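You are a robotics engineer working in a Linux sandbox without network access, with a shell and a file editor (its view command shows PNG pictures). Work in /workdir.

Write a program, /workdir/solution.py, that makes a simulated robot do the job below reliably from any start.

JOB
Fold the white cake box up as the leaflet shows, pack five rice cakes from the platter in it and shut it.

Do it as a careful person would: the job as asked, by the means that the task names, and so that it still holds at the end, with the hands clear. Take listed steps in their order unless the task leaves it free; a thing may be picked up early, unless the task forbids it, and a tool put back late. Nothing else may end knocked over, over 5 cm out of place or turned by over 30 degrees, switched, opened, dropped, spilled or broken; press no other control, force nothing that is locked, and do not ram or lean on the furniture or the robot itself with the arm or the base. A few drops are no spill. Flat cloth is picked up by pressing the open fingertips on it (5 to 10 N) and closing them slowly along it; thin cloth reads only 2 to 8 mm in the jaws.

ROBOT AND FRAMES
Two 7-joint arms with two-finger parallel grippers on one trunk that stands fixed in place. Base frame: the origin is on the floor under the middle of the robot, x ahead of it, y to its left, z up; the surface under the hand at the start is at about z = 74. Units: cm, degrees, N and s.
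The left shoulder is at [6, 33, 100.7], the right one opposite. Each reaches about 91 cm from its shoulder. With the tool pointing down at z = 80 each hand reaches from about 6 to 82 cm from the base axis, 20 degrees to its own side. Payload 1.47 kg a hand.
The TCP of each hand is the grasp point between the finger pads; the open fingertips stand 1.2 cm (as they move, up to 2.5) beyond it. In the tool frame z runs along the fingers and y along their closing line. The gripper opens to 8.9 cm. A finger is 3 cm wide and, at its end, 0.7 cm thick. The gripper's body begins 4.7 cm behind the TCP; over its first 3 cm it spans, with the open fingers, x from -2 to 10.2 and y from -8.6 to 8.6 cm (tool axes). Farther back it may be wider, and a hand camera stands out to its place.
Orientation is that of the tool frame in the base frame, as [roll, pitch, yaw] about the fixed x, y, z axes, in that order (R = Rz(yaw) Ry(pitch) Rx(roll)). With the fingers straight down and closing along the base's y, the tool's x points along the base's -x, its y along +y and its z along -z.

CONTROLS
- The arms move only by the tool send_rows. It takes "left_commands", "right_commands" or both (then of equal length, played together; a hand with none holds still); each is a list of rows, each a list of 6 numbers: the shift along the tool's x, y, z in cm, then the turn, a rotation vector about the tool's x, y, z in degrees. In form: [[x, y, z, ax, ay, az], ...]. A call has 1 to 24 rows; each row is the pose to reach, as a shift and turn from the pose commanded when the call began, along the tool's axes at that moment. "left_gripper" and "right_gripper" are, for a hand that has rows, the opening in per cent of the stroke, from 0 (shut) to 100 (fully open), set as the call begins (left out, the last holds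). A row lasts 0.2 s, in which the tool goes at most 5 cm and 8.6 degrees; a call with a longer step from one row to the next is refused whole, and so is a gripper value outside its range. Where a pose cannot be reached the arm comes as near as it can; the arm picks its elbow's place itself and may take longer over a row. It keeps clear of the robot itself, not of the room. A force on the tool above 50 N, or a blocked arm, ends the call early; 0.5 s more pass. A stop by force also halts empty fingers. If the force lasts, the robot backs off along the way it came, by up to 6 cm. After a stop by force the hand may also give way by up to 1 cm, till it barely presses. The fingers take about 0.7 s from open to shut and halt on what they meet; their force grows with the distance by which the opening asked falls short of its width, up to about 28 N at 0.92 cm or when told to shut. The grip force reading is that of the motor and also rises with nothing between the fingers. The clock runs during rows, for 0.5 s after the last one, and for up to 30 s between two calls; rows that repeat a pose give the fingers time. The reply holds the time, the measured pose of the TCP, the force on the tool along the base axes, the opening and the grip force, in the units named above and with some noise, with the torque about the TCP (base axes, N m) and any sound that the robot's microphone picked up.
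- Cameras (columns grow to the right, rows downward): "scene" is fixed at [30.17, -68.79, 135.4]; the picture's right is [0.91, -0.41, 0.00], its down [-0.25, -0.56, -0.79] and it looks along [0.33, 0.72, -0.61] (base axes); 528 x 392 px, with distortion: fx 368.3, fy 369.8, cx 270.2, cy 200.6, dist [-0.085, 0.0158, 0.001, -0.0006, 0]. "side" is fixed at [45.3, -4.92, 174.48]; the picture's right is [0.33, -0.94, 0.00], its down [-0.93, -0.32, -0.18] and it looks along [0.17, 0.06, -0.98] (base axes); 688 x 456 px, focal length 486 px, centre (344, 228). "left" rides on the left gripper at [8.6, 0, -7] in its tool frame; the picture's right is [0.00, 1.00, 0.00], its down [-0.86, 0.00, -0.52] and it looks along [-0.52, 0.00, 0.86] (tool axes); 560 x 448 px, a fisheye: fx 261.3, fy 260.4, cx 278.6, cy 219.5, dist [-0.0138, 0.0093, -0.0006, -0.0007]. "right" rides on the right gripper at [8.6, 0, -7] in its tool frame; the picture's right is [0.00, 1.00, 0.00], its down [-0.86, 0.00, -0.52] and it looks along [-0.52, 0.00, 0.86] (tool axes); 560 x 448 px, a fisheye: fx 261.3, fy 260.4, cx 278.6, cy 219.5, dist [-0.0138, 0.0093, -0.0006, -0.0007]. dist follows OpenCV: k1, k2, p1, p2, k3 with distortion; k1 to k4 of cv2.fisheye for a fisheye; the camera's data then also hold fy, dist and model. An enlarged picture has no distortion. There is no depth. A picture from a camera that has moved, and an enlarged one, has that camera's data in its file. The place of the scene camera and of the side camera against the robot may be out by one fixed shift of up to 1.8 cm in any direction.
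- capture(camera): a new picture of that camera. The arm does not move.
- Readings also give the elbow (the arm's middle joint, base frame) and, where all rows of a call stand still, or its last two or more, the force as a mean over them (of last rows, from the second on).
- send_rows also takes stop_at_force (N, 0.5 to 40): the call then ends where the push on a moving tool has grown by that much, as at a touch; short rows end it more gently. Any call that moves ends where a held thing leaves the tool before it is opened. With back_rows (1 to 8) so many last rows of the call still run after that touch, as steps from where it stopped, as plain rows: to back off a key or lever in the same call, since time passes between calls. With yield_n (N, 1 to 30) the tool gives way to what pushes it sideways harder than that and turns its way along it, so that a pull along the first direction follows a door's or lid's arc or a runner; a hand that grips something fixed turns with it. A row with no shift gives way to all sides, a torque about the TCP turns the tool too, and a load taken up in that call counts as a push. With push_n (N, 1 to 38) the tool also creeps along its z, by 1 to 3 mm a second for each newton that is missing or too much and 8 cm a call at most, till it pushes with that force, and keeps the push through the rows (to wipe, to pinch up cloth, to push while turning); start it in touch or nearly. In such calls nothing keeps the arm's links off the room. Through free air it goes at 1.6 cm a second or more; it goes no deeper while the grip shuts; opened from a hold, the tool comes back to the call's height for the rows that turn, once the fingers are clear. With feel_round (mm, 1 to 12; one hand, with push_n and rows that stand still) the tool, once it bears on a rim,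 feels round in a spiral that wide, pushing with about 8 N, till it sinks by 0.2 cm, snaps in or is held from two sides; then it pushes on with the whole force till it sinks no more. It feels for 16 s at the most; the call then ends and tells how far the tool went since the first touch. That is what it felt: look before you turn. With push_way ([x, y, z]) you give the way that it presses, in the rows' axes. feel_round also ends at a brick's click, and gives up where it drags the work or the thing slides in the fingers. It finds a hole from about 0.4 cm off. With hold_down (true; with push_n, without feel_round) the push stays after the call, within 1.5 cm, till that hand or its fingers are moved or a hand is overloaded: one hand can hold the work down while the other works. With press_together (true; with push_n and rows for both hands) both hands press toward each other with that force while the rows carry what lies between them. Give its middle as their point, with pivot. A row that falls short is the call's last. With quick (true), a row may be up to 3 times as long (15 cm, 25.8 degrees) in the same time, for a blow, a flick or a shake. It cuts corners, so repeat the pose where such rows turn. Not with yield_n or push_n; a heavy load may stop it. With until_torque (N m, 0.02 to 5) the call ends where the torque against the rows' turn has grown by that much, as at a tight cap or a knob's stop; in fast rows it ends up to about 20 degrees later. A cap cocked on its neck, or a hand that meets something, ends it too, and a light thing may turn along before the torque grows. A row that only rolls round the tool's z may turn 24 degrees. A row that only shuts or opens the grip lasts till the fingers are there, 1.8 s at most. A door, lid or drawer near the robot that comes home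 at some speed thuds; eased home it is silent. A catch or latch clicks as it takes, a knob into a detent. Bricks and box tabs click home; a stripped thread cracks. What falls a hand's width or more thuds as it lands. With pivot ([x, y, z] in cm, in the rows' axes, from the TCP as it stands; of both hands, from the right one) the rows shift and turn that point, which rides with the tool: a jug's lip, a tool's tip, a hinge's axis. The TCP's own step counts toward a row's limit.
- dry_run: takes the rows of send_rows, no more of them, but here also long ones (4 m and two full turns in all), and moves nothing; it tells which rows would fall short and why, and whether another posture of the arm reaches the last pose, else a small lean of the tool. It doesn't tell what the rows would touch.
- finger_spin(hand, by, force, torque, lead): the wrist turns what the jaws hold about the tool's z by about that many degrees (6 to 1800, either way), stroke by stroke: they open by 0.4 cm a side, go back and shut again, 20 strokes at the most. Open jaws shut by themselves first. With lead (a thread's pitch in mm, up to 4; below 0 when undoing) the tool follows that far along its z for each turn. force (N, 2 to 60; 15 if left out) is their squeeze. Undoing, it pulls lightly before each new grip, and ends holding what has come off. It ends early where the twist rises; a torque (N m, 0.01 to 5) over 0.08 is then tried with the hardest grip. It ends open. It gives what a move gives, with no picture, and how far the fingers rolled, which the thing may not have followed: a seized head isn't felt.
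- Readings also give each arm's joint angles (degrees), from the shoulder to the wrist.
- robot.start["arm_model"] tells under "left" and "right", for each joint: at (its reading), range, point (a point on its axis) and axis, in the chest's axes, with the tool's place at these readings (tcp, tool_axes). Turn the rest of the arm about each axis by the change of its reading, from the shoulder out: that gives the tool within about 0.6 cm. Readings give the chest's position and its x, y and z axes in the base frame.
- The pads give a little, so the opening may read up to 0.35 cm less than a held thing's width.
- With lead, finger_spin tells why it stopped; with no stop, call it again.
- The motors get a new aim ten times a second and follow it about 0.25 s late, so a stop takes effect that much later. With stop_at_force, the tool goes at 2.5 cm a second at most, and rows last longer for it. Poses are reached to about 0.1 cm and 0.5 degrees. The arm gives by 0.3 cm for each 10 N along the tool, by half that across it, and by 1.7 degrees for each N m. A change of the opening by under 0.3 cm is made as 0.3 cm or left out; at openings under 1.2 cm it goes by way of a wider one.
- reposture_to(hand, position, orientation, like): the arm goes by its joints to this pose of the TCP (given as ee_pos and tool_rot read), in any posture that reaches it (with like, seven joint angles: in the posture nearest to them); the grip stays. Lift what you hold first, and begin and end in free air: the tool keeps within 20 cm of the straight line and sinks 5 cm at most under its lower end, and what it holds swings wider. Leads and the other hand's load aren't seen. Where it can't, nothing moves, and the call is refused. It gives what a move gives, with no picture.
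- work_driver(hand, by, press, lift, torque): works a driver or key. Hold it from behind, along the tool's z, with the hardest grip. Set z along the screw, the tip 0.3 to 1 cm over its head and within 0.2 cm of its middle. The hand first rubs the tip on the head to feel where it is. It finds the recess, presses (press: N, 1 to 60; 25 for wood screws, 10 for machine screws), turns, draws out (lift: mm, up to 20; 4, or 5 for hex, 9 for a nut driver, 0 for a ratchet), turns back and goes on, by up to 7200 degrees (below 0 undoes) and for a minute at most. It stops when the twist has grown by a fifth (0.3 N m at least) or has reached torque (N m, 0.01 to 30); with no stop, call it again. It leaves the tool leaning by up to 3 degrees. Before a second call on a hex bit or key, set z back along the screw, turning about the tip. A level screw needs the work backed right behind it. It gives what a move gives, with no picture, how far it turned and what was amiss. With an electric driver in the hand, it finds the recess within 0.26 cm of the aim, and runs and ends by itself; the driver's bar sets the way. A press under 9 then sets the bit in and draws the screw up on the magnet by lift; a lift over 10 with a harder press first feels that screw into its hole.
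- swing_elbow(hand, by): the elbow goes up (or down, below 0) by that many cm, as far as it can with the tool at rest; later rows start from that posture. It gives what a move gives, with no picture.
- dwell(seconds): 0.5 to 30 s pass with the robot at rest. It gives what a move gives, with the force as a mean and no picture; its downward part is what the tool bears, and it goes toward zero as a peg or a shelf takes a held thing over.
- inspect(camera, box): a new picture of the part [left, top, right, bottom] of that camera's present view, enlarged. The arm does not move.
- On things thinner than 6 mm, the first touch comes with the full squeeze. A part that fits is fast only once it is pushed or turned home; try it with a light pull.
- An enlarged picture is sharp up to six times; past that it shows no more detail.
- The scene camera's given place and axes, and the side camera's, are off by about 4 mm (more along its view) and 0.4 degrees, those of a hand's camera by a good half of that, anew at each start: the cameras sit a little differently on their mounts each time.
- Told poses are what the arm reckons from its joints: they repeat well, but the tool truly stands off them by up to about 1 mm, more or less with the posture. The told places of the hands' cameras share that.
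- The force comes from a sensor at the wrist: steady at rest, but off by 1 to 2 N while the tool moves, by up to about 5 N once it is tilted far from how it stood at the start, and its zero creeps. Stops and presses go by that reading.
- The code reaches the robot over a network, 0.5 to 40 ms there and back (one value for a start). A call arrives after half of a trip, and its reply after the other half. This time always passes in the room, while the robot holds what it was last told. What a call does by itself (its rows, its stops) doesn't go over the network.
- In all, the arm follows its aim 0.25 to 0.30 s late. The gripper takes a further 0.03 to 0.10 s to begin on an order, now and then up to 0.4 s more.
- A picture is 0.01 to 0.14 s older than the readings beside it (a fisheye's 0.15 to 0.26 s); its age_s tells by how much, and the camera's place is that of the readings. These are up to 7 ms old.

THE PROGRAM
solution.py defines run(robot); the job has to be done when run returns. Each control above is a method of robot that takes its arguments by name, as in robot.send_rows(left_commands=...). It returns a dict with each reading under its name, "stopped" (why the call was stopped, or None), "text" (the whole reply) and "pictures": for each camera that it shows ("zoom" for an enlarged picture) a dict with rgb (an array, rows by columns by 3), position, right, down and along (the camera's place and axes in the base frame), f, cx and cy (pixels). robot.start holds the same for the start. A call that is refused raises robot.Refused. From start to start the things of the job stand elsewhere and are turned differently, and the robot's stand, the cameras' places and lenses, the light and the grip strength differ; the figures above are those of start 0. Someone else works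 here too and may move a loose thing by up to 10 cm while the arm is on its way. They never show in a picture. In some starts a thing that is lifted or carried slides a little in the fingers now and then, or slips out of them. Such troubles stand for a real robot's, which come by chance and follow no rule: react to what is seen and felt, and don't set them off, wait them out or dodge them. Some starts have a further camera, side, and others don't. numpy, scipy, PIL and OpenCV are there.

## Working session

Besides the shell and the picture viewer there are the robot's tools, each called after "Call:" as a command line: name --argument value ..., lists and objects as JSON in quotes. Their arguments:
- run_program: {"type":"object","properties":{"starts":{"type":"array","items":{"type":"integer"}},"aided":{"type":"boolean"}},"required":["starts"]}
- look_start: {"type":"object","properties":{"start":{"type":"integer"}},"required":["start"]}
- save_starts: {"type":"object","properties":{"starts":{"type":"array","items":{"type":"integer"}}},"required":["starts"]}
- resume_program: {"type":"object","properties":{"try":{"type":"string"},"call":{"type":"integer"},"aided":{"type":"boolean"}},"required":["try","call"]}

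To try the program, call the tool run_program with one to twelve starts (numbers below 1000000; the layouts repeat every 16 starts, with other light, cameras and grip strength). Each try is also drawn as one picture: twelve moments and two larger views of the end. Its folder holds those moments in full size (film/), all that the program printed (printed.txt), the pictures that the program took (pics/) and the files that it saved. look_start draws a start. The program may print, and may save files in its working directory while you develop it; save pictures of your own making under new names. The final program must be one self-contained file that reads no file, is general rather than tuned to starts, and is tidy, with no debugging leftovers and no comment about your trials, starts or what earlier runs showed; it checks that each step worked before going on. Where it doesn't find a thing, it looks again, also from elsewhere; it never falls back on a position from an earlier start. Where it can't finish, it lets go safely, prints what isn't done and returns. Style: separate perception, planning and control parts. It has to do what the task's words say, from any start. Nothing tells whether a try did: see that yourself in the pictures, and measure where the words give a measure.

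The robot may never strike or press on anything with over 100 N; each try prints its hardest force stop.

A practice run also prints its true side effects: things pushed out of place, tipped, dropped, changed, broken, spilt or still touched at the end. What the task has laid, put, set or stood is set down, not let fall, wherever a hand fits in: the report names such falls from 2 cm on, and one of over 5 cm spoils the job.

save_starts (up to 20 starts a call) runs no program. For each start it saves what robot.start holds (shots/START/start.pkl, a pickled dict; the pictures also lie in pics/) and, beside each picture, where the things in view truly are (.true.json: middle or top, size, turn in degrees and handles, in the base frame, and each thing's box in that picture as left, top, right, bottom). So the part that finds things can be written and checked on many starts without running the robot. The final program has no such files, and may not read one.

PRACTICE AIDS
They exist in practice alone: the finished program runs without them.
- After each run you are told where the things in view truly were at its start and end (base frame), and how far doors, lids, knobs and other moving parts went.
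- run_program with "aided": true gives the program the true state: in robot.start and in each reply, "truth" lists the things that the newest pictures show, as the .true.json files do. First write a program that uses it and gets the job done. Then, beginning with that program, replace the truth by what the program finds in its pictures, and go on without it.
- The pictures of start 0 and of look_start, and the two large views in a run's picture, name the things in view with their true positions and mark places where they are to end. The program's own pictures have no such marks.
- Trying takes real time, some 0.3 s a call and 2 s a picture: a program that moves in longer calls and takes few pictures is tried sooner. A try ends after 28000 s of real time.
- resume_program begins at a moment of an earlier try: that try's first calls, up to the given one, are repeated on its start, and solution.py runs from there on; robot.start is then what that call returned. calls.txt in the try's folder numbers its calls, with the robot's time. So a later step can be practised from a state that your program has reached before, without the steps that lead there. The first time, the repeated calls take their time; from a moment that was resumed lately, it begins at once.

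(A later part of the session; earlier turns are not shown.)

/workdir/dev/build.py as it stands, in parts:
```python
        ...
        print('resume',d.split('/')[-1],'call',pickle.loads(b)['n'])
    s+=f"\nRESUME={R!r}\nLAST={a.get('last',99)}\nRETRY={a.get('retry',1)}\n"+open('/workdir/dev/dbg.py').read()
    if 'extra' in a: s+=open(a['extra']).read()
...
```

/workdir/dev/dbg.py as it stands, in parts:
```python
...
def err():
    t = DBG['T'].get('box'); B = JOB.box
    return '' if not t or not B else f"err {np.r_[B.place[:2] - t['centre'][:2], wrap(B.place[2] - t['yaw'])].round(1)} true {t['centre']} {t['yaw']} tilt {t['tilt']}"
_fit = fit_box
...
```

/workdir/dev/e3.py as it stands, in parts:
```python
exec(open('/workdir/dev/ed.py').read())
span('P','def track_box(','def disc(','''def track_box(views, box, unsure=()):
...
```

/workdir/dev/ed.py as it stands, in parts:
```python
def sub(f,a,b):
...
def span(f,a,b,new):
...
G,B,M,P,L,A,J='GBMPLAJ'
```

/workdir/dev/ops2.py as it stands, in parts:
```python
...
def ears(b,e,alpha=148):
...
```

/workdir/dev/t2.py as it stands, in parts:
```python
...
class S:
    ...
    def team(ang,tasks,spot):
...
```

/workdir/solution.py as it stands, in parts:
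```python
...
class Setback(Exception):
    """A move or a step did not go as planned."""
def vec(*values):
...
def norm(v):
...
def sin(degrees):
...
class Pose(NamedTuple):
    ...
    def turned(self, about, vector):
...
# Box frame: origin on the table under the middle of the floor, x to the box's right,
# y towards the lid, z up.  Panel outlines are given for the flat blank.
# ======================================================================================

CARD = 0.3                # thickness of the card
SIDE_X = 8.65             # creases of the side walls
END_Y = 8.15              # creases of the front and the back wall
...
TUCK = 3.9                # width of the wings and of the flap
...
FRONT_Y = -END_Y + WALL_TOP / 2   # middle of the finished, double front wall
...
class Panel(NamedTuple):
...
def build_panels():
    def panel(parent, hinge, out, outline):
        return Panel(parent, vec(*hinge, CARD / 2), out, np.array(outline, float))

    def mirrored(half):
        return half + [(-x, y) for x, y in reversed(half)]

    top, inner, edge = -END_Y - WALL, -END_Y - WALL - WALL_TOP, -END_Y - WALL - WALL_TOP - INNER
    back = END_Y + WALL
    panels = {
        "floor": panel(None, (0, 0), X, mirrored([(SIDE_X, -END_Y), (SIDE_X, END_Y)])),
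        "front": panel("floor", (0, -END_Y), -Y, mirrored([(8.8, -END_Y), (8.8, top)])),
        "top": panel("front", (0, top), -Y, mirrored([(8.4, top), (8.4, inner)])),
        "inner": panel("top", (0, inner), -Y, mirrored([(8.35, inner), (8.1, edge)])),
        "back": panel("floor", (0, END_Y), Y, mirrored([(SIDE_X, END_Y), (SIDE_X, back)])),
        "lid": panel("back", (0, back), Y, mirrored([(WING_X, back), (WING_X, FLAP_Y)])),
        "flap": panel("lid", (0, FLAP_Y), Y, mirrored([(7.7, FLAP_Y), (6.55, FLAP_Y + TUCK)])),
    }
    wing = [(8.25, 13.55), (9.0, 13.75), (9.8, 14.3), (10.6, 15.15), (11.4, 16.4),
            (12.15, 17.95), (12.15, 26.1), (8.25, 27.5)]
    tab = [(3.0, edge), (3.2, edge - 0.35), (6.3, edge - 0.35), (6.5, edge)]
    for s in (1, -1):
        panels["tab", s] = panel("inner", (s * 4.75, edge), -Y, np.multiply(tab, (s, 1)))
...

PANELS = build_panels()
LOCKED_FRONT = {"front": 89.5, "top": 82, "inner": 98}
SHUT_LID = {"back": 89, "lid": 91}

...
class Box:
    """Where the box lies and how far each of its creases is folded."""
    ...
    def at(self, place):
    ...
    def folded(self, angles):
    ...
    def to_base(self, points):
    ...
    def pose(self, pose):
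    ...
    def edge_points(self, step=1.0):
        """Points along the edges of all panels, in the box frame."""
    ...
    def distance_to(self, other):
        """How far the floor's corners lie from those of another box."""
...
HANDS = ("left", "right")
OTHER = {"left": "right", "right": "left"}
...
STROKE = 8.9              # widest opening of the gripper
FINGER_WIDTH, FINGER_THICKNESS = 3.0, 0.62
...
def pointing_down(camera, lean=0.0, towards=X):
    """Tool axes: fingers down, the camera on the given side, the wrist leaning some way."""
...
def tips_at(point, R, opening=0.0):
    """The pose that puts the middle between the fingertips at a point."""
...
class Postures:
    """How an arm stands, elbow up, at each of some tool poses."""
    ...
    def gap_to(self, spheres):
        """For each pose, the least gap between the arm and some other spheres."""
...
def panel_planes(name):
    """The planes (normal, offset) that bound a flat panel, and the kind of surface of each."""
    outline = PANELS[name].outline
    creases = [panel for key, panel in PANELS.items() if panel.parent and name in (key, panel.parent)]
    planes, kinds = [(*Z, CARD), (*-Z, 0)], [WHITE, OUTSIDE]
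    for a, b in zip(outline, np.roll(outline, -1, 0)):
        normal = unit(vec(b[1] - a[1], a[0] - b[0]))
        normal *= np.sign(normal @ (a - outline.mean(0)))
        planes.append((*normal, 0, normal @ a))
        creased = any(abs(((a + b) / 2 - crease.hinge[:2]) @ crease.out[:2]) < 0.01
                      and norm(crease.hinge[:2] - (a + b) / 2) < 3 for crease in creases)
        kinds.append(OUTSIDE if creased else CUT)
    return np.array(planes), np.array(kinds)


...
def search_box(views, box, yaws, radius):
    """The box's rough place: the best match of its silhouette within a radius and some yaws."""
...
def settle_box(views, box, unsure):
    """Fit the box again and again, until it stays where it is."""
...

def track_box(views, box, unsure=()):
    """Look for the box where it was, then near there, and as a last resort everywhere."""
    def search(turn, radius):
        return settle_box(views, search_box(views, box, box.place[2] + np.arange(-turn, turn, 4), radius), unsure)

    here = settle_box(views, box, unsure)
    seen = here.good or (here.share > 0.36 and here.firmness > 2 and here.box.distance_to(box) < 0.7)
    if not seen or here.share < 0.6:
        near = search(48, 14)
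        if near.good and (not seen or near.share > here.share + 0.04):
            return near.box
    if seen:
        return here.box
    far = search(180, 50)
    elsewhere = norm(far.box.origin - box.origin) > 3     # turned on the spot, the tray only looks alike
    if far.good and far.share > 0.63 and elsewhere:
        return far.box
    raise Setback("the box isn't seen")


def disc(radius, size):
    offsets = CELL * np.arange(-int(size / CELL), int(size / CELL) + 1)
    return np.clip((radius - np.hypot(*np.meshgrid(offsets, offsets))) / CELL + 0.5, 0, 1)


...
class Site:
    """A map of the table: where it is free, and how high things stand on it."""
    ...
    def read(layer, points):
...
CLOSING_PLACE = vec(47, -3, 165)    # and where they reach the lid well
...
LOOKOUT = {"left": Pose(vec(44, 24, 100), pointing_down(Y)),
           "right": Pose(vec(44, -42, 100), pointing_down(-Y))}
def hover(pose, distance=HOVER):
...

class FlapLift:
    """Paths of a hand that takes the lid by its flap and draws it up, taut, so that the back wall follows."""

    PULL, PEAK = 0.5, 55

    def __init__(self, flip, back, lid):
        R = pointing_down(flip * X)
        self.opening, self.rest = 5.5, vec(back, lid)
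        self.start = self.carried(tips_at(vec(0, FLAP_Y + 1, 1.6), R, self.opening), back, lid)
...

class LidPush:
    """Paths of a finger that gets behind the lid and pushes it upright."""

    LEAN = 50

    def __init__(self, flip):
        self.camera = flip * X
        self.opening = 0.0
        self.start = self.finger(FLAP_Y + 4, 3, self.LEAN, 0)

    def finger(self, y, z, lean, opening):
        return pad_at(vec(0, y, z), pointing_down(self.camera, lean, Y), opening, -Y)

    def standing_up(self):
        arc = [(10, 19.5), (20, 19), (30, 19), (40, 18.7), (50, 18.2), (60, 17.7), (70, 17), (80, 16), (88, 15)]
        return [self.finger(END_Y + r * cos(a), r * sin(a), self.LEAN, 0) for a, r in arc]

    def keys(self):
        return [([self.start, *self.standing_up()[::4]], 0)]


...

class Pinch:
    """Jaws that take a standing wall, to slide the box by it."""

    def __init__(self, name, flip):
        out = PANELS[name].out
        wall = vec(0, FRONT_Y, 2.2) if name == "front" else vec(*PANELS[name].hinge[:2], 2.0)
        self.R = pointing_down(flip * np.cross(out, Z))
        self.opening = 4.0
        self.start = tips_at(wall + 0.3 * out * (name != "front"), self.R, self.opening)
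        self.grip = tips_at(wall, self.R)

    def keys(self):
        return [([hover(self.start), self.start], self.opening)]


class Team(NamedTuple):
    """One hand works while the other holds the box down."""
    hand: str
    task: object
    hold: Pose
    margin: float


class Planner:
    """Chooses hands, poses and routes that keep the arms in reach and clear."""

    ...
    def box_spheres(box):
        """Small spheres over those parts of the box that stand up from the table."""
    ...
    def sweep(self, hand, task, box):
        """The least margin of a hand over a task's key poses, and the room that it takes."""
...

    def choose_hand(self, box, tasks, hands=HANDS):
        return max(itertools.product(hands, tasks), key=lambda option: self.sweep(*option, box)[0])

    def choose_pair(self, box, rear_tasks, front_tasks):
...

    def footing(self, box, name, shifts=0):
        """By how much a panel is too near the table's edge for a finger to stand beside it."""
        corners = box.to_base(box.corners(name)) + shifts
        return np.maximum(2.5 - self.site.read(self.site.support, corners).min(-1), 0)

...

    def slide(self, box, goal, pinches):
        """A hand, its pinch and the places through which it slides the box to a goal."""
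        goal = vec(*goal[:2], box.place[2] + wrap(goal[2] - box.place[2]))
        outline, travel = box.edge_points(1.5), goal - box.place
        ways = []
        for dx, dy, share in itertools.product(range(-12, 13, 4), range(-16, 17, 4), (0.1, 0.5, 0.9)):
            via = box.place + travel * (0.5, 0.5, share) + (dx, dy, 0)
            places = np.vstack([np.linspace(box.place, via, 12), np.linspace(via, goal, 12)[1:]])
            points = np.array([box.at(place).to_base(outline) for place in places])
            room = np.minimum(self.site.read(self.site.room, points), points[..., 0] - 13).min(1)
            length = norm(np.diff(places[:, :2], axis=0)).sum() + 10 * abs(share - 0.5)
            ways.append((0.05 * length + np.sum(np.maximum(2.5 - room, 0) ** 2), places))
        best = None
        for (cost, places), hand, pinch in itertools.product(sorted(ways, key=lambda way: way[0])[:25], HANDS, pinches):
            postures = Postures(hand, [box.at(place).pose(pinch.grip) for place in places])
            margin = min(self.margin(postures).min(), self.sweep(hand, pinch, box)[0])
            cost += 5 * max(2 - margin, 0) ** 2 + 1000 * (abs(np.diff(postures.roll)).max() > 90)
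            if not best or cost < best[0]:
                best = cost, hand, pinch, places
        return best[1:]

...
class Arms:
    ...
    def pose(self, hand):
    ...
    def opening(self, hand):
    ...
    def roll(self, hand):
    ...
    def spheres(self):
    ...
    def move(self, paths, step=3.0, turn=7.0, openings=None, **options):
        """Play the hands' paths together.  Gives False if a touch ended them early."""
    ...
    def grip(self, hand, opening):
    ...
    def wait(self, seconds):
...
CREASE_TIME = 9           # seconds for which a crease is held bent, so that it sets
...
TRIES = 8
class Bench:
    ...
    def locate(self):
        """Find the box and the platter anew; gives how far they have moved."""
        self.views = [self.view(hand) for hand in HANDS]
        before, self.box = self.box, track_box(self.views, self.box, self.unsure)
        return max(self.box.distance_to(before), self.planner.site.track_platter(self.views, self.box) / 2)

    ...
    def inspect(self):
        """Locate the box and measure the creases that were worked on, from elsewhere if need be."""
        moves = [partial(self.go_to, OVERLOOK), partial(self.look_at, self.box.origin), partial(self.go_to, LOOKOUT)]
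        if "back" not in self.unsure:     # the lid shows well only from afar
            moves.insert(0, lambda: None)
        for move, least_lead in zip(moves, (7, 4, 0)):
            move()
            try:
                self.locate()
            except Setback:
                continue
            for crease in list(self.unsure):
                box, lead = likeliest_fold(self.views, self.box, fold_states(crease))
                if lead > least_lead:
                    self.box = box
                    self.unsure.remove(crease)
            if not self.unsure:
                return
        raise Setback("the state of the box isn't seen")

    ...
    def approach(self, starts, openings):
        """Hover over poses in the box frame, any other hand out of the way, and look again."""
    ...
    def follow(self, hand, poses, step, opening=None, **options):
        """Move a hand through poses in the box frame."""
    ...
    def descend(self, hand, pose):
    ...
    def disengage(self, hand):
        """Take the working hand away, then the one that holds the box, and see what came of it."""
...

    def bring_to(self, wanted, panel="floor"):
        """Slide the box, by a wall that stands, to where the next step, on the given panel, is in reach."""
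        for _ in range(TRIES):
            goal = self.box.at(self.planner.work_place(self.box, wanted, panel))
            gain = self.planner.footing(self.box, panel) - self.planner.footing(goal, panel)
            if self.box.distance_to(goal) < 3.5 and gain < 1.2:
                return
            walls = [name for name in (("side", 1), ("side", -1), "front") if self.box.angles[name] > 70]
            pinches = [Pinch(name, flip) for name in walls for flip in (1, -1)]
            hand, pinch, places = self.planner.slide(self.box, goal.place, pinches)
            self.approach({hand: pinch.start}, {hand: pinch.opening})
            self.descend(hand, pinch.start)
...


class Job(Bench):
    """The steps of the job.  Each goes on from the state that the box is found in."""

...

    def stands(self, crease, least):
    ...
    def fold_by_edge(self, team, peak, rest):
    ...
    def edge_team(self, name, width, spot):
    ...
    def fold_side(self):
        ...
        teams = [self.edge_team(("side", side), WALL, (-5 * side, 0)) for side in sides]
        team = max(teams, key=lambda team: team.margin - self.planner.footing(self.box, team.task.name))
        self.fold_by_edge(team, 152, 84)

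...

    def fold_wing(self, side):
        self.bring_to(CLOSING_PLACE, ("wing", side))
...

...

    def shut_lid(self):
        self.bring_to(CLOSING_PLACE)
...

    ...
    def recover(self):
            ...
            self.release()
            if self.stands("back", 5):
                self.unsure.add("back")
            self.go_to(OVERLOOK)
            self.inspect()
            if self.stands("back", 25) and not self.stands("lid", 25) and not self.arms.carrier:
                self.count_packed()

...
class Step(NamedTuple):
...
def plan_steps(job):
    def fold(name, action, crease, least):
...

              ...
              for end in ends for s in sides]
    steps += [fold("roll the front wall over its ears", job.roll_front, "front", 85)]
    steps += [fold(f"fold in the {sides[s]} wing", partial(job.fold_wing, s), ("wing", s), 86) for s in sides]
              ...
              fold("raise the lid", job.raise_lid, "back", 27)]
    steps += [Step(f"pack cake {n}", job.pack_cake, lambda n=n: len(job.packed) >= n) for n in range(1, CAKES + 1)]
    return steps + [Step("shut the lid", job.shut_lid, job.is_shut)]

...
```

View /workdir/runs/071_start100/film.png

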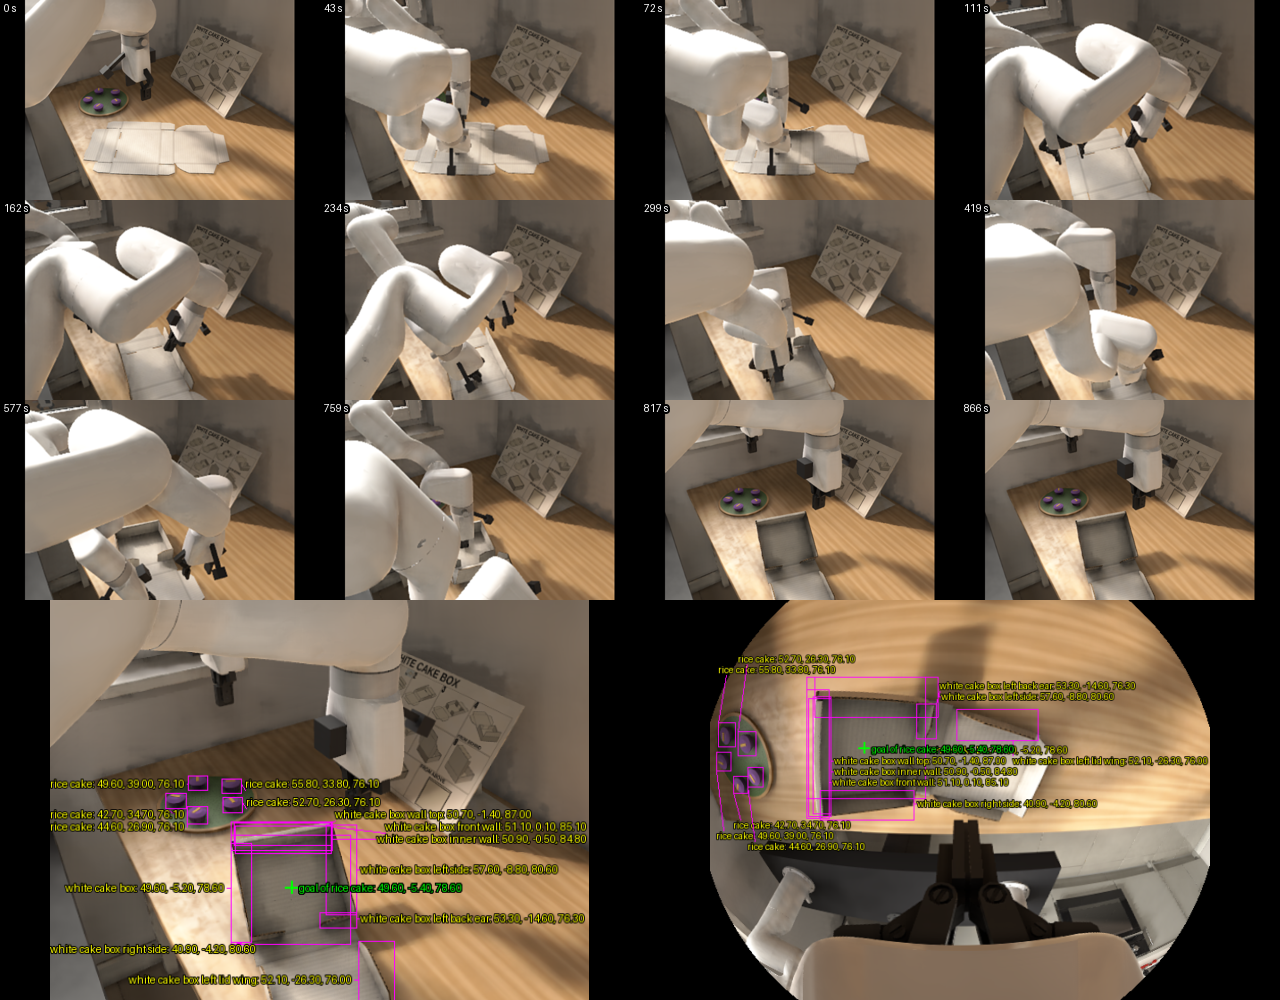

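```bash
cd /workdir && python3 - <<'E'
exec(open('dev/ed.py').read())
sub(B,'''# y towards the lid, z up.  Panel outlines are given for the flat blank.
''','''# y towards the lid, z up.  Panel outlines are given for the flat blank.  The box can rock
# on its back crease, so the angles of the floor and of the back wall count from the table.
''')
sub(B,'''panel(None, (0, 0), X, mirrored([(SIDE_X, -END_Y)''','''panel(None, (0, END_Y), -Y, mirrored([(SIDE_X, -END_Y)''')
sub(B,'''"back": panel("floor", (0, END_Y), Y,''','''"back": panel(None, (0, END_Y), Y,''')
sub(B,'''PANELS = build_panels()
''','''PANELS = build_panels()
HALVES = {"floor", "back"}   # one of the two lies on the table
''')
sub(P,'''if panel.parent and name in (key, panel.parent)]''','''if name in (key, panel.parent)]''')
span(P,'def track_box(','def disc(','''def track_box(views, box, unsure):
    """Look for the box where it was, then near there, and as a last resort everywhere."""
    def search(turn, radius):
        return settle_box(views, search_box(views, box, box.place[2] + np.arange(-turn, turn, 4), radius), unsure)

    here = settle_box(views, box, unsure)
    seen = here.good or (here.share > 0.36 and here.firmness > 2 and here.box.distance_to(box) < 0.7)
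    if not seen or here.share < 0.6:
        near = search(48, 14)
        if near.good and (not seen or near.share > here.share + 0.04):
            return near
    if seen:
        return here
    far = search(180, 50)
    elsewhere = norm(far.box.origin - box.origin) > 3     # turned on the spot, the tray only looks alike
    return far if far.good and far.share > 0.63 and elsewhere else None


def find_box(views, box, unsure):
    """Track the box and, if that is open, see which half it rests on; gives it and the creases still unsure."""
    cases = [(box, unsure)]
    if HALVES <= unsure:
        cases = [(box.folded({half: 0, "lid": 0}), unsure - {half}) for half in sorted(HALVES, key=box.angles.get)]
    found = []
    for guess, rest in cases:
        fit = track_box(views, guess, rest)
        if fit:
            found.append((fit, rest))
            if fit.share > 0.65:
                break
    if not found:
        raise Setback("the box isn't seen")
    fit, rest = max(found, key=lambda case: case[0].share)
    return fit.box, rest


''')
span(L,'class FlapLift:','class LidPush:','')
span(L,'class Pinch:','class Team(','''class Pinch:
    """Jaws that take a standing wall, to slide the box by it or to rock the tray through some angles."""

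    def __init__(self, name, flip, angles):
        out = PANELS[name].out
        wall = vec(0, FRONT_Y, 2.2) if name == "front" else vec(*PANELS[name].hinge[:2], 2.0)
        lean = (min(angles) + max(angles)) / 2
        wall = wall + Z * sin(lean) * FINGER_WIDTH / 4
        R = pointing_down(flip * np.cross(out, Z), lean, -Y)
        self.opening, self.angles, self.level = 4.0, angles, tips_at(wall, R)
        self.start = self.rocked(tips_at(wall + 0.3 * out * (name != "front"), R, self.opening), angles[0])
        self.grip = self.rocked(self.level, angles[0])

    @staticmethod
    def rocked(pose, angle):
        return pose.turned(PANELS["floor"].hinge, -X * angle)

    def rocking(self, start, end):
        return [self.rocked(self.level, angle) for angle in np.linspace(start, end, 2 + int(abs(end - start) / 6))]

    def keys(self):
        return [([hover(self.start), self.start], self.opening), (self.rocking(min(self.angles), max(self.angles)), 0)]


''')
sub(L,'''    def choose_hand(self, box, tasks, hands=HANDS):
        return max(itertools.product(hands, tasks), key=lambda option: self.sweep(*option, box)[0])
''','''    def choose_hand(self, box, tasks):
        """A hand and the task that it does best while the other hand looks on."""
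        def margin(option):
            own, room = self.sweep(*option, box)
            other = OTHER[option[0]]
            return min(own, Postures(other, [LOOKOUT[other]], STROKE).gap_to(room)[0])
        return max(itertools.product(HANDS, tasks), key=margin)
''')
sub(J,'''        before, self.box = self.box, track_box(self.views, self.box, self.unsure)
''','''        before = self.box
        self.box, self.unsure = find_box(self.views, self.box, self.unsure)
''')
sub(J,'''        if "back" not in self.unsure:     # the lid shows well only from afar
''','''        if not HALVES & self.unsure:      # the lid shows well only from afar
''')
span(J,'    def bring_to(','class Job(','''    def take_wall(self, hand, pinch):
        self.approach({hand: pinch.start}, {hand: pinch.opening})
        self.descend(hand, pinch.start)
        self.follow(hand, [pinch.grip] * 3, 1, opening=0)
        if self.arms.opening(hand) < CARD / 2:
            raise Setback("the wall isn't between the fingers")

    def bring_to(self, wanted, *panels):
        """Slide the box, by a wall that stands, to where the next steps, on the given panels, are in reach."""
        for _ in range(TRIES):
            goal = self.box.at(self.planner.work_place(self.box, wanted, panels))
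            gain = self.planner.footing(self.box, panels) - self.planner.footing(goal, panels)
            if self.box.distance_to(goal) < 3.5 and gain < 1.2:
                return
            tipped = self.box.angles["floor"]
            walls = [name for name in SIDES + ["front"] * (tipped < 5) if self.box.angles[name] > 70]
            pinches = [Pinch(name, flip, [tipped]) for name in walls for flip in (1, -1)]
            hand, pinch, places = self.planner.slide(self.box, goal.place, pinches)
            self.take_wall(hand, pinch)
            self.arms.move({hand: [self.box.at(place).pose(pinch.grip) for place in places]}, 1.5, 4)
            self.box = self.box.at(places[-1])
            self.arms.grip(hand, pinch.opening)
            self.disengage(hand)
        raise Setback("the box doesn't stay where it is put")


''')
sub(B,'''HALVES = {''','''SIDES = [("side", 1), ("side", -1)]
LID_PARTS = [("wing", 1), ("wing", -1), "flap"]
HALVES = {''')
span(L,'    def footing(','    def slide(','''    def footing(self, box, panels, shifts=0):
        """By how much the floor or some panels are too near the table's edge for a finger to stand beside them."""
        corners = box.to_base(np.vstack([box.corners(name) for name in ("floor", *panels)])) + shifts
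        return np.maximum(2.5 - self.site.read(self.site.support, corners).min(-1), 0)

    def work_place(self, box, wanted, panels):
        """The free place nearest to the wanted one at which the box hardly overhangs and panels have their footing."""
        box = box.at(wanted)
        shifts = np.array(list(itertools.product(np.arange(-6, 9.1, 0.5), np.arange(-16, 10.1, 0.5), [0])))
        points = box.to_base(box.edge_points(2.0)) + shifts[:, None]
        lack = np.maximum(3.5 - self.site.read(self.site.room, points).min(1), 0)
        lack += np.maximum(-4 - self.site.read(self.site.support, points).min(1), 0)
        lack += self.footing(box, panels, shifts[:, None])
        return wanted + shifts[np.argmin(norm(shifts) + 5 * lack)]

''')
sub(J,'self.planner.footing(self.box, team.task.name))','self.planner.footing(self.box, [team.task.name]))')
span(J,'    def fold_wing(','    def shut_lid(','''    def rock(self, peak, rest, expected):
        """Rock the tray on its back crease to an angle, hold it there if that bends the crease, and let it rest."""
        now = self.box.angles["floor"]
        pinches = [Pinch(name, flip, [now, peak, rest]) for name in SIDES for flip in (1, -1)]
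        hand, pinch = self.planner.choose_hand(self.box, pinches)
        self.take_wall(hand, pinch)
        self.unsure |= HALVES
        self.box = self.box.folded(expected)
        self.follow(hand, pinch.rocking(now, peak), 1, turn=4)
        if peak > rest:
            self.arms.wait(CREASE_TIME)
            self.follow(hand, pinch.rocking(peak, rest), 1, turn=4)
        self.arms.grip(hand, pinch.opening)
        self.disengage(hand)

    def fold_back(self):
        """Fold the back wall against the ears.  The box is left resting on its lid, which the table then backs."""
        self.bring_to(CLOSING_PLACE, ("wing", 1))
        self.rock(88, 34, {"floor": 33, "back": 0})

    def rests_on_lid(self):
        return self.stands("floor", 15)

    def fold_lid_part(self, name, spot, peak, rest):
        if not self.rests_on_lid():
            self.fold_back()
        self.bring_to(CLOSING_PLACE, name)
        self.fold_by_edge(self.edge_team(name, TUCK, spot), peak, rest)

    def fold_wing(self, side):
        self.fold_lid_part(("wing", side), (-4.5 * side, 22), 165, 93)

    def fold_flap(self):
        self.fold_lid_part("flap", (0, 16.5), 116, 64)

    def set_upright(self):
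        if not self.rests_on_lid():
            self.fold_back()
        self.rock(-2, -2, {"floor": 0, "back": 38})

''')
span(J,'''    steps += [fold("roll the front wall''','''    steps += [Step(f"pack cake''','''    steps += [fold("roll the front wall over its ears", job.roll_front, "front", 85),
              Step("fold up the back wall", job.fold_back, job.rests_on_lid)]
    steps += [fold(f"fold in the {sides[s]} wing", partial(job.fold_wing, s), ("wing", s), 86) for s in sides]
    steps += [fold("fold in the flap", job.fold_flap, "flap", 50),
              fold("set the box on its floor, with the lid up", job.set_upright, "back", 15)]
''')
sub(J,'''            if self.stands("back", 5):
                self.unsure.add("back")
''','''            if any(self.stands(half, 5) for half in HALVES):
                self.unsure |= {"back"} if self.packed else HALVES
''')
sub(J,'if self.stands("back", 25) and not self.stands("lid", 25)','if self.stands("back", 15) and not self.stands("lid", 25)')
E
grep -n "track_box\|LID_PARTS" src/*.py dev/t[cgiv].py; python3 dev/build.py final && cat > dev/tj.py <<'E'
exec(open('/workdir/solution.py').read())
import pickle,zlib,sys
np.set_printoptions(suppress=True,precision=2,linewidth=200)
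s=pickle.loads(pickle.loads(zlib.decompress(open('/workdir/runs/069_start100/states.z','rb').read()))[9])
site=Site.__new__(Site); site.__dict__.update(s['site']); pl=Planner(site)
for place in [(47,-3,165),(50,-3,165),(53,-3,165),(47,-8,165),(53,-8,165),(47,-14,165),(44,2,165)]:
    box=Box(*s['box']).at(place); print(place)
    for angles in ([0,88,34],[33,-2]):
      for hand in HANDS:
        o=[]
        for name in SIDES:
            for flip in (1,-1):
                p=Pinch(name,flip,angles); own,room=pl.sweep(hand,p,box); P=Postures(hand,[box.pose(q) for q in p.rocking(min(angles),max(angles))])
                w=Postures(hand,[box.folded({'floor':angles[0]}).pose(p.start)],4); w.spheres=w.spheres[:,[i for i in range(w.spheres.shape[1]) if w.spheres[0,i,3]>1.05]]
                o.append('%d%+d m%.1f g%.1f w%.1f r%d..%d st%d-%d'%(name[1],flip,own,Postures(OTHER[hand],[LOOKOUT[OTHER[hand]]],STROKE).gap_to(room)[0],w.gap_to(pl.box_spheres(box.folded({'floor':angles[0]})))[0],P.roll[0],P.roll[-1],P.stretch.min(),P.stretch.max()))
        print('  ',hand[0],' | '.join(o))
E
python3 dev/tj.py
```

```text
src/10_box.py:74:LID_PARTS = [("wing", 1), ("wing", -1), "flap"]
src/20_perception.py:385:def track_box(views, box, unsure):
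src/20_perception.py:410:        fit = track_box(views, guess, rest)
dev/ti.py:1:# track_box from beliefs that are off by up to 10 cm
dev/ti.py:10:        try: r=track_box(W,B.at(B.place+d),a['unsure']); e=r.distance_to(T); 
(47, -3, 165)
   l 1+1 m2.2 g8.4 w1.6 r38..147 st36-60 | 1-1 m2.3 g8.4 w1.6 r-141..-32 st36-60 | -1+1 m-5.5 g2.1 w1.6 r-124..-48 st51-71 | -1-1 m-5.5 g2.1 w1.6 r55..131 st51-71
   r 1+1 m1.8 g-2.6 w1.6 r16..132 st23-57 | 1-1 m0.5 g-2.6 w1.6 r-163..-47 st23-57 | -1+1 m-3.7 g4.5 w1.6 r-145..-51 st37-64 | -1-1 m-3.5 g4.5 w1.6 r34..128 st37-64
   l 1+1 m3.5 g18.8 w2.9 r84..139 st36-46 | 1-1 m3.8 g18.8 w2.9 r-95..-40 st36-46 | -1+1 m1.2 g14.2 w3.1 r-90..-53 st52-60 | -1-1 m1.1 g14.2 w3.1 r89..126 st52-60
   r 1+1 m3.9 g8.0 w2.9 r20..61 st30-45 | 1-1 m1.0 g8.0 w2.9 r-159..-118 st30-45 | -1+1 m2.7 g15.0 w3.1 r-145..-107 st42-55 | -1-1 m3.9 g15.0 w3.1 r34..72 st42-55
(50, -3, 165)
   l 1+1 m1.5 g7.2 w1.6 r41..144 st38-61 | 1-1 m1.5 g7.2 w1.6 r-138..-35 st38-61 | -1+1 m-6.5 g2.3 w1.6 r-121..-50 st54-73 | -1-1 m-6.6 g2.3 w1.6 r58..129 st54-73
   r 1+1 m0.6 g-4.0 w1.6 r19..132 st25-58 | 1-1 m0.4 g-4.0 w1.6 r-160..-47 st25-58 | -1+1 m-5.2 g6.0 w1.6 r-143..-54 st40-67 | -1-1 m-5.0 g6.0 w1.6 r36..125 st40-67
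   l 1+1 m3.7 g18.2 w2.9 r83..136 st39-48 | 1-1 m3.8 g18.2 w2.9 r-96..-43 st39-48 | -1+1 m-0.2 g15.3 w3.1 r-89..-56 st55-62 | -1-1 m-0.3 g15.3 w3.1 r90..123 st55-62
   r 1+1 m3.9 g8.1 w2.9 r22..63 st33-47 | 1-1 m1.3 g8.1 w2.9 r-157..-116 st33-47 | -1+1 m3.0 g16.5 w3.1 r-143..-107 st45-57 | -1-1 m3.9 g16.5 w3.1 r36..72 st45-57
(53, -3, 165)
   l 1+1 m0.7 g5.8 w1.6 r43..140 st41-63 | 1-1 m0.7 g5.8 w1.6 r-136..-39 st41-63 | -1+1 m-7.7 g3.3 w1.6 r-118..-51 st56-75 | -1-1 m-7.7 g3.3 w1.6 r61..128 st56-75
   r 1+1 m-0.6 g-3.9 w1.6 r21..132 st28-60 | 1-1 m-0.9 g-3.9 w1.6 r-158..-47 st28-60 | -1+1 m-6.8 g7.6 w1.6 r-142..-56 st42-69 | -1-1 m-6.6 g7.6 w1.6 r37..123 st42-69
   l 1+1 m3.7 g17.9 w2.9 r83..134 st41-49 | 1-1 m3.8 g17.9 w2.9 r-96..-45 st41-49 | -1+1 m-1.6 g16.7 w3.1 r-89..-59 st57-64 | -1-1 m-1.7 g16.7 w3.1 r90..120 st57-64
   r 1+1 m3.9 g8.0 w2.9 r24..64 st35-50 | 1-1 m1.5 g8.0 w2.9 r-155..-115 st35-50 | -1+1 m2.6 g17.9 w3.1 r-141..-107 st48-60 | -1-1 m2.7 g17.9 w3.1 r38..72 st48-60
(47, -8, 165)
   l 1+1 m-0.9 g4.1 w1.6 r42..142 st39-65 | 1-1 m-0.9 g4.1 w1.6 r-137..-37 st39-65 | -1+1 m-8.5 g-2.8 w1.6 r-119..-46 st53-76 | -1-1 m-8.5 g-2.8 w1.6 r60..133 st53-76
   r 1+1 m3.0 g0.9 w1.6 r17..131 st21-53 | 1-1 m0.6 g0.9 w1.6 r-162..-48 st21-53 | -1+1 m-1.3 g7.9 w1.6 r-147..-50 st37-61 | -1-1 m-1.1 g7.9 w1.6 r32..129 st37-61
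   l 1+1 m3.4 g14.1 w2.9 r90..140 st39-50 | 1-1 m3.8 g14.1 w2.9 r-89..-39 st39-50 | -1+1 m-1.4 g9.6 w3.1 r-84..-53 st55-63 | -1-1 m-1.5 g9.6 w3.1 r95..126 st55-63
   r 1+1 m3.9 g12.4 w2.9 r22..69 st28-42 | 1-1 m1.3 g12.4 w2.9 r-157..-110 st28-42 | -1+1 m3.1 g19.0 w3.1 r-143..-100 st41-52 | -1-1 m3.8 g19.0 w3.1 r36..79 st41-52
(53, -8, 165)
   l 1+1 m-2.4 g1.9 w1.6 r46..138 st43-67 | 1-1 m-2.4 g1.9 w1.6 r-133..-41 st43-67 | -1+1 m-10.6 g-1.0 w1.6 r-113..-50 st58-79 | -1-1 m-10.6 g-1.0 w1.6 r66..129 st58-79
   r 1+1 m2.1 g0.5 w1.6 r22..132 st27-57 | 1-1 m1.2 g0.5 w1.6 r-157..-47 st27-57 | -1+1 m-4.5 g10.7 w1.6 r-139..-54 st42-66 | -1-1 m-4.3 g10.7 w1.6 r40..125 st42-66
   l 1+1 m3.7 g13.0 w2.9 r90..135 st44-53 | 1-1 m3.8 g13.0 w2.9 r-89..-44 st44-53 | -1+1 m-4.1 g12.6 w3.1 r-83..-58 st60-67 | -1-1 m-4.2 g12.6 w3.1 r96..121 st60-67
   r 1+1 m3.9 g12.3 w2.9 r27..72 st33-46 | 1-1 m1.8 g12.3 w2.9 r-152..-107 st33-46 | -1+1 m3.6 g21.8 w3.1 r-139..-101 st47-57 | -1-1 m3.8 g21.8 w3.1 r40..78 st47-57
(47, -14, 165)
   l 1+1 m-4.9 g0.5 w1.6 r46..143 st42-71 | 1-1 m-4.9 g0.5 w1.6 r-133..-36 st42-71 | -1+1 m-12.2 g-4.2 w1.6 r-113..-45 st56-81 | -1-1 m-12.2 g-4.2 w1.6 r66..134 st56-81
   r 1+1 m3.0 g5.4 w1.6 r18..134 st21-48 | 1-1 m0.7 g5.4 w1.6 r-161..-45 st21-48 | -1+1 m1.2 g12.7 w1.6 r-147..-48 st38-58 | -1-1 m1.5 g12.7 w1.6 r32..131 st38-58
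   l 1+1 m3.2 g8.6 w2.9 r98..141 st43-55 | 1-1 m3.8 g8.6 w2.9 r-81..-38 st43-55 | -1+1 m-4.6 g4.4 w3.1 r-77..-52 st58-68 | -1-1 m-4.7 g4.4 w3.1 r102..127 st58-68
   r 1+1 m3.8 g17.9 w2.9 r26..79 st25-38 | 1-1 m1.7 g17.9 w2.9 r-153..-100 st25-38 | -1+1 m3.5 g24.3 w3.1 r-139..-93 st40-49 | -1-1 m3.8 g24.3 w3.1 r40..86 st40-49
(44, 2, 165)
   l 1+1 m2.0 g14.0 w1.6 r34..151 st31-55 | 1-1 m2.7 g14.0 w1.6 r-145..-28 st31-55 | -1+1 m-1.4 g5.4 w1.6 r-130..-48 st47-66 | -1-1 m-1.4 g5.4 w1.6 r49..131 st47-66
   r 1+1 m-0.0 g-4.0 w1.6 r14..135 st23-59 | 1-1 m-0.3 g-4.0 w1.6 r-165..-44 st23-59 | -1+1 m-4.7 g-0.7 w1.6 r-149..-51 st35-66 | -1-1 m-4.5 g-0.7 w1.6 r30..128 st35-66
   l 1+1 m3.4 g24.1 w2.9 r77..140 st31-40 | 1-1 m3.8 g24.1 w2.9 r-102..-39 st31-40 | -1+1 m3.8 g18.5 w3.1 r-96..-52 st47-54 | -1-1 m3.7 g18.5 w3.1 r83..127 st47-54
   r 1+1 m3.9 g4.8 w2.9 r16..50 st31-48 | 1-1 m0.4 g4.8 w2.9 r-163..-129 st31-48 | -1+1 m2.2 g9.7 w3.1 r-149..-113 st42-56 | -1-1 m3.9 g9.7 w3.1 r30..66 st42-56
```

```bash
cd /workdir && python3 - <<'E'
exec(open('dev/ed.py').read())
sub(B,'''LID_PARTS = [("wing", 1), ("wing", -1), "flap"]
''','')
sub(J,'''        pinches = [Pinch(name, flip, [now, peak, rest]) for name in SIDES for flip in (1, -1)]
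''','''        pinches = [Pinch(("side", side), -side, [now, peak, rest]) for side in (1, -1)]
''')
s=open('dev/dbg.py').read()
s=s.replace('''np.r_[B.place[:2] - t['centre'][:2],''','''np.r_[B.to_base(B.corners('floor').mean(0))[:2] - t['centre'][:2],''')
open('dev/dbg.py','w').write(s)
E
python3 dev/build.py resume=069_start100:8
```

```text
resume 069_start100 call 216
```

Call:
resume_program --try "069_start100" --call 216 --aided true

```text
start 100: the program ran to its end; ended at 942 s after 297 calls; force stops 0; side effects: none; picture: runs/072_start100/film.png
truly, at the start (base frame, cm): white cake box middle [49.0, -1.0, 74.1], turned -125.0 degrees; rice cake middle [42.7, 34.7, 76.1], turned 136.0 degrees; white cake box inside top [49.1, -1.1, 74.3], turned -125.0 degrees; rice cake middle [49.6, 39.0, 76.1], turned 69.0 degrees; rice cake middle [55.8, 33.8, 76.1], turned -23.0 degrees; rice cake middle [44.6, 26.9, 76.1], turned -157.0 degrees; rice cake middle [52.7, 26.3, 76.1], turned -90.0 degrees; white cake box back wall middle [57.6, -7.1, 74.1], turned to -0.0 degrees (shut 90.0, open 0.0); white cake box right side middle [42.6, -10.1, 74.1], turned to -0.0 degrees (shut 90.0, open 0.0); white cake box front wall middle [40.3, 5.0, 74.1], turned to -0.0 degrees (shut 90.0, open 0.0); white cake box left side middle [55.3, 8.0, 74.1], turned to -0.0 degrees (shut 90.0, open 0.0); white cake box right back ear middle [51.2, -16.1, 74.1], turned to 0.0 degrees (shut 90.0, open 0.0); white cake box wall top middle [38.1, 6.6, 74.1], turned to -0.0 degrees (shut 90.0, open 0.0); white cake box left back ear middle [63.9, 1.9, 74.1], turned to 0.0 degrees (shut 90.0, open 0.0); white cake box right front ear middle [33.8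, -3.9, 74.1], turned to -0.0 degrees (shut 90.0, open 0.0); white cake box left front ear middle [46.5, 14.2, 74.1], turned to -0.0 degrees (shut 90.0, open 0.0)
truly, at the end (base frame, cm): white cake box middle [49.8, -3.1, 74.1], turned 165.0 degrees; rice cake middle [53.0, -8.1, 75.4], turned 120.0 degrees; white cake box inside top [49.7, -3.3, 74.3], turned 165.0 degrees; rice cake middle [44.7, -5.7, 75.4], turned -155.0 degrees; rice cake middle [54.7, -1.6, 75.4], turned 38.0 degrees; rice cake middle [46.5, 0.6, 75.4], turned -91.0 degrees; rice cake middle [49.8, -3.8, 75.4], turned -38.0 degrees; white cake box left back ear middle [53.5, -12.2, 76.6], turned to 89.6 degrees (shut 90.0, open 0.0); white cake box back wall middle [47.7, -11.0, 76.6], turned to 89.7 degrees (shut 90.0, open 0.0); white cake box lid middle [49.7, -3.6, 78.6], turned to 92.6 degrees (shut 90.0, open 0.0); white cake box wall top middle [51.8, 4.5, 79.0], turned to 82.7 degrees (shut 90.0, open 0.0); platter middle [49.1, 32.1, 74.5], turned -111.0 degrees; white cake box left lid wing middle [57.5, -5.5, 76.8], turned to 94.8 degrees (shut 90.0, open 0.0); white cake box left side middle [58.2, -5.4, 76.6], turned to 89.4 degrees (shut 90.0, open 0.0); white cake box right front ear middle [46.3, 5.9, 76.6], turned to 89.6 degrees (shut 90.0, open 0.0); white cake box front wall middle [51.9, 4.8, 76.6], turned to 89.4 degrees (shut 90.0, open 0.0)
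truly, parts that move: white cake box back wall turns from 90 (shut) to 0 (open) degrees: -0 at the start, -0.3 to 90.5 on the way, 89.7 at the end; white cake box right side turns from 90 (shut) to 0 (open) degrees: -0 at the start, -0 to 142.3 on the way, 90 at the end; white cake box front wall turns from 90 (shut) to 0 (open) degrees: -0 at the start, -0 to 90.9 on the way, 89.4 at the end; white cake box left side turns from 90 (shut) to 0 (open) degrees: -0 at the start, -0 to 142.2 on the way, 89.4 at the end; white cake box right back ear turns from 90 (shut) to 0 (open) degrees: 0 at the start, -17.3 to 148.5 on the way, 89.6 at the end; white cake box wall top turns from 90 (shut) to 0 (open) degrees: -0 at the start, -0 to 97.6 on the way, 82.7 at the end; white cake box left back ear turns from 90 (shut) to 0 (open) degrees: 0 at the start, -17.1 to 147.6 on the way, 89.6 at the end; white cake box right front ear turns from 90 (shut) to 0 (open) degrees: -0 at the start, -17.3 to 150.6 on the way, 89.6 at the end
calls 513 real 354 s clicks 2 front=89 top=83 inner=96 back=90 lid=93 flap=88 s+=90 w+=92 e++=90 e+-=90 s-=89 w-=95 e-+=90 e--=90
```

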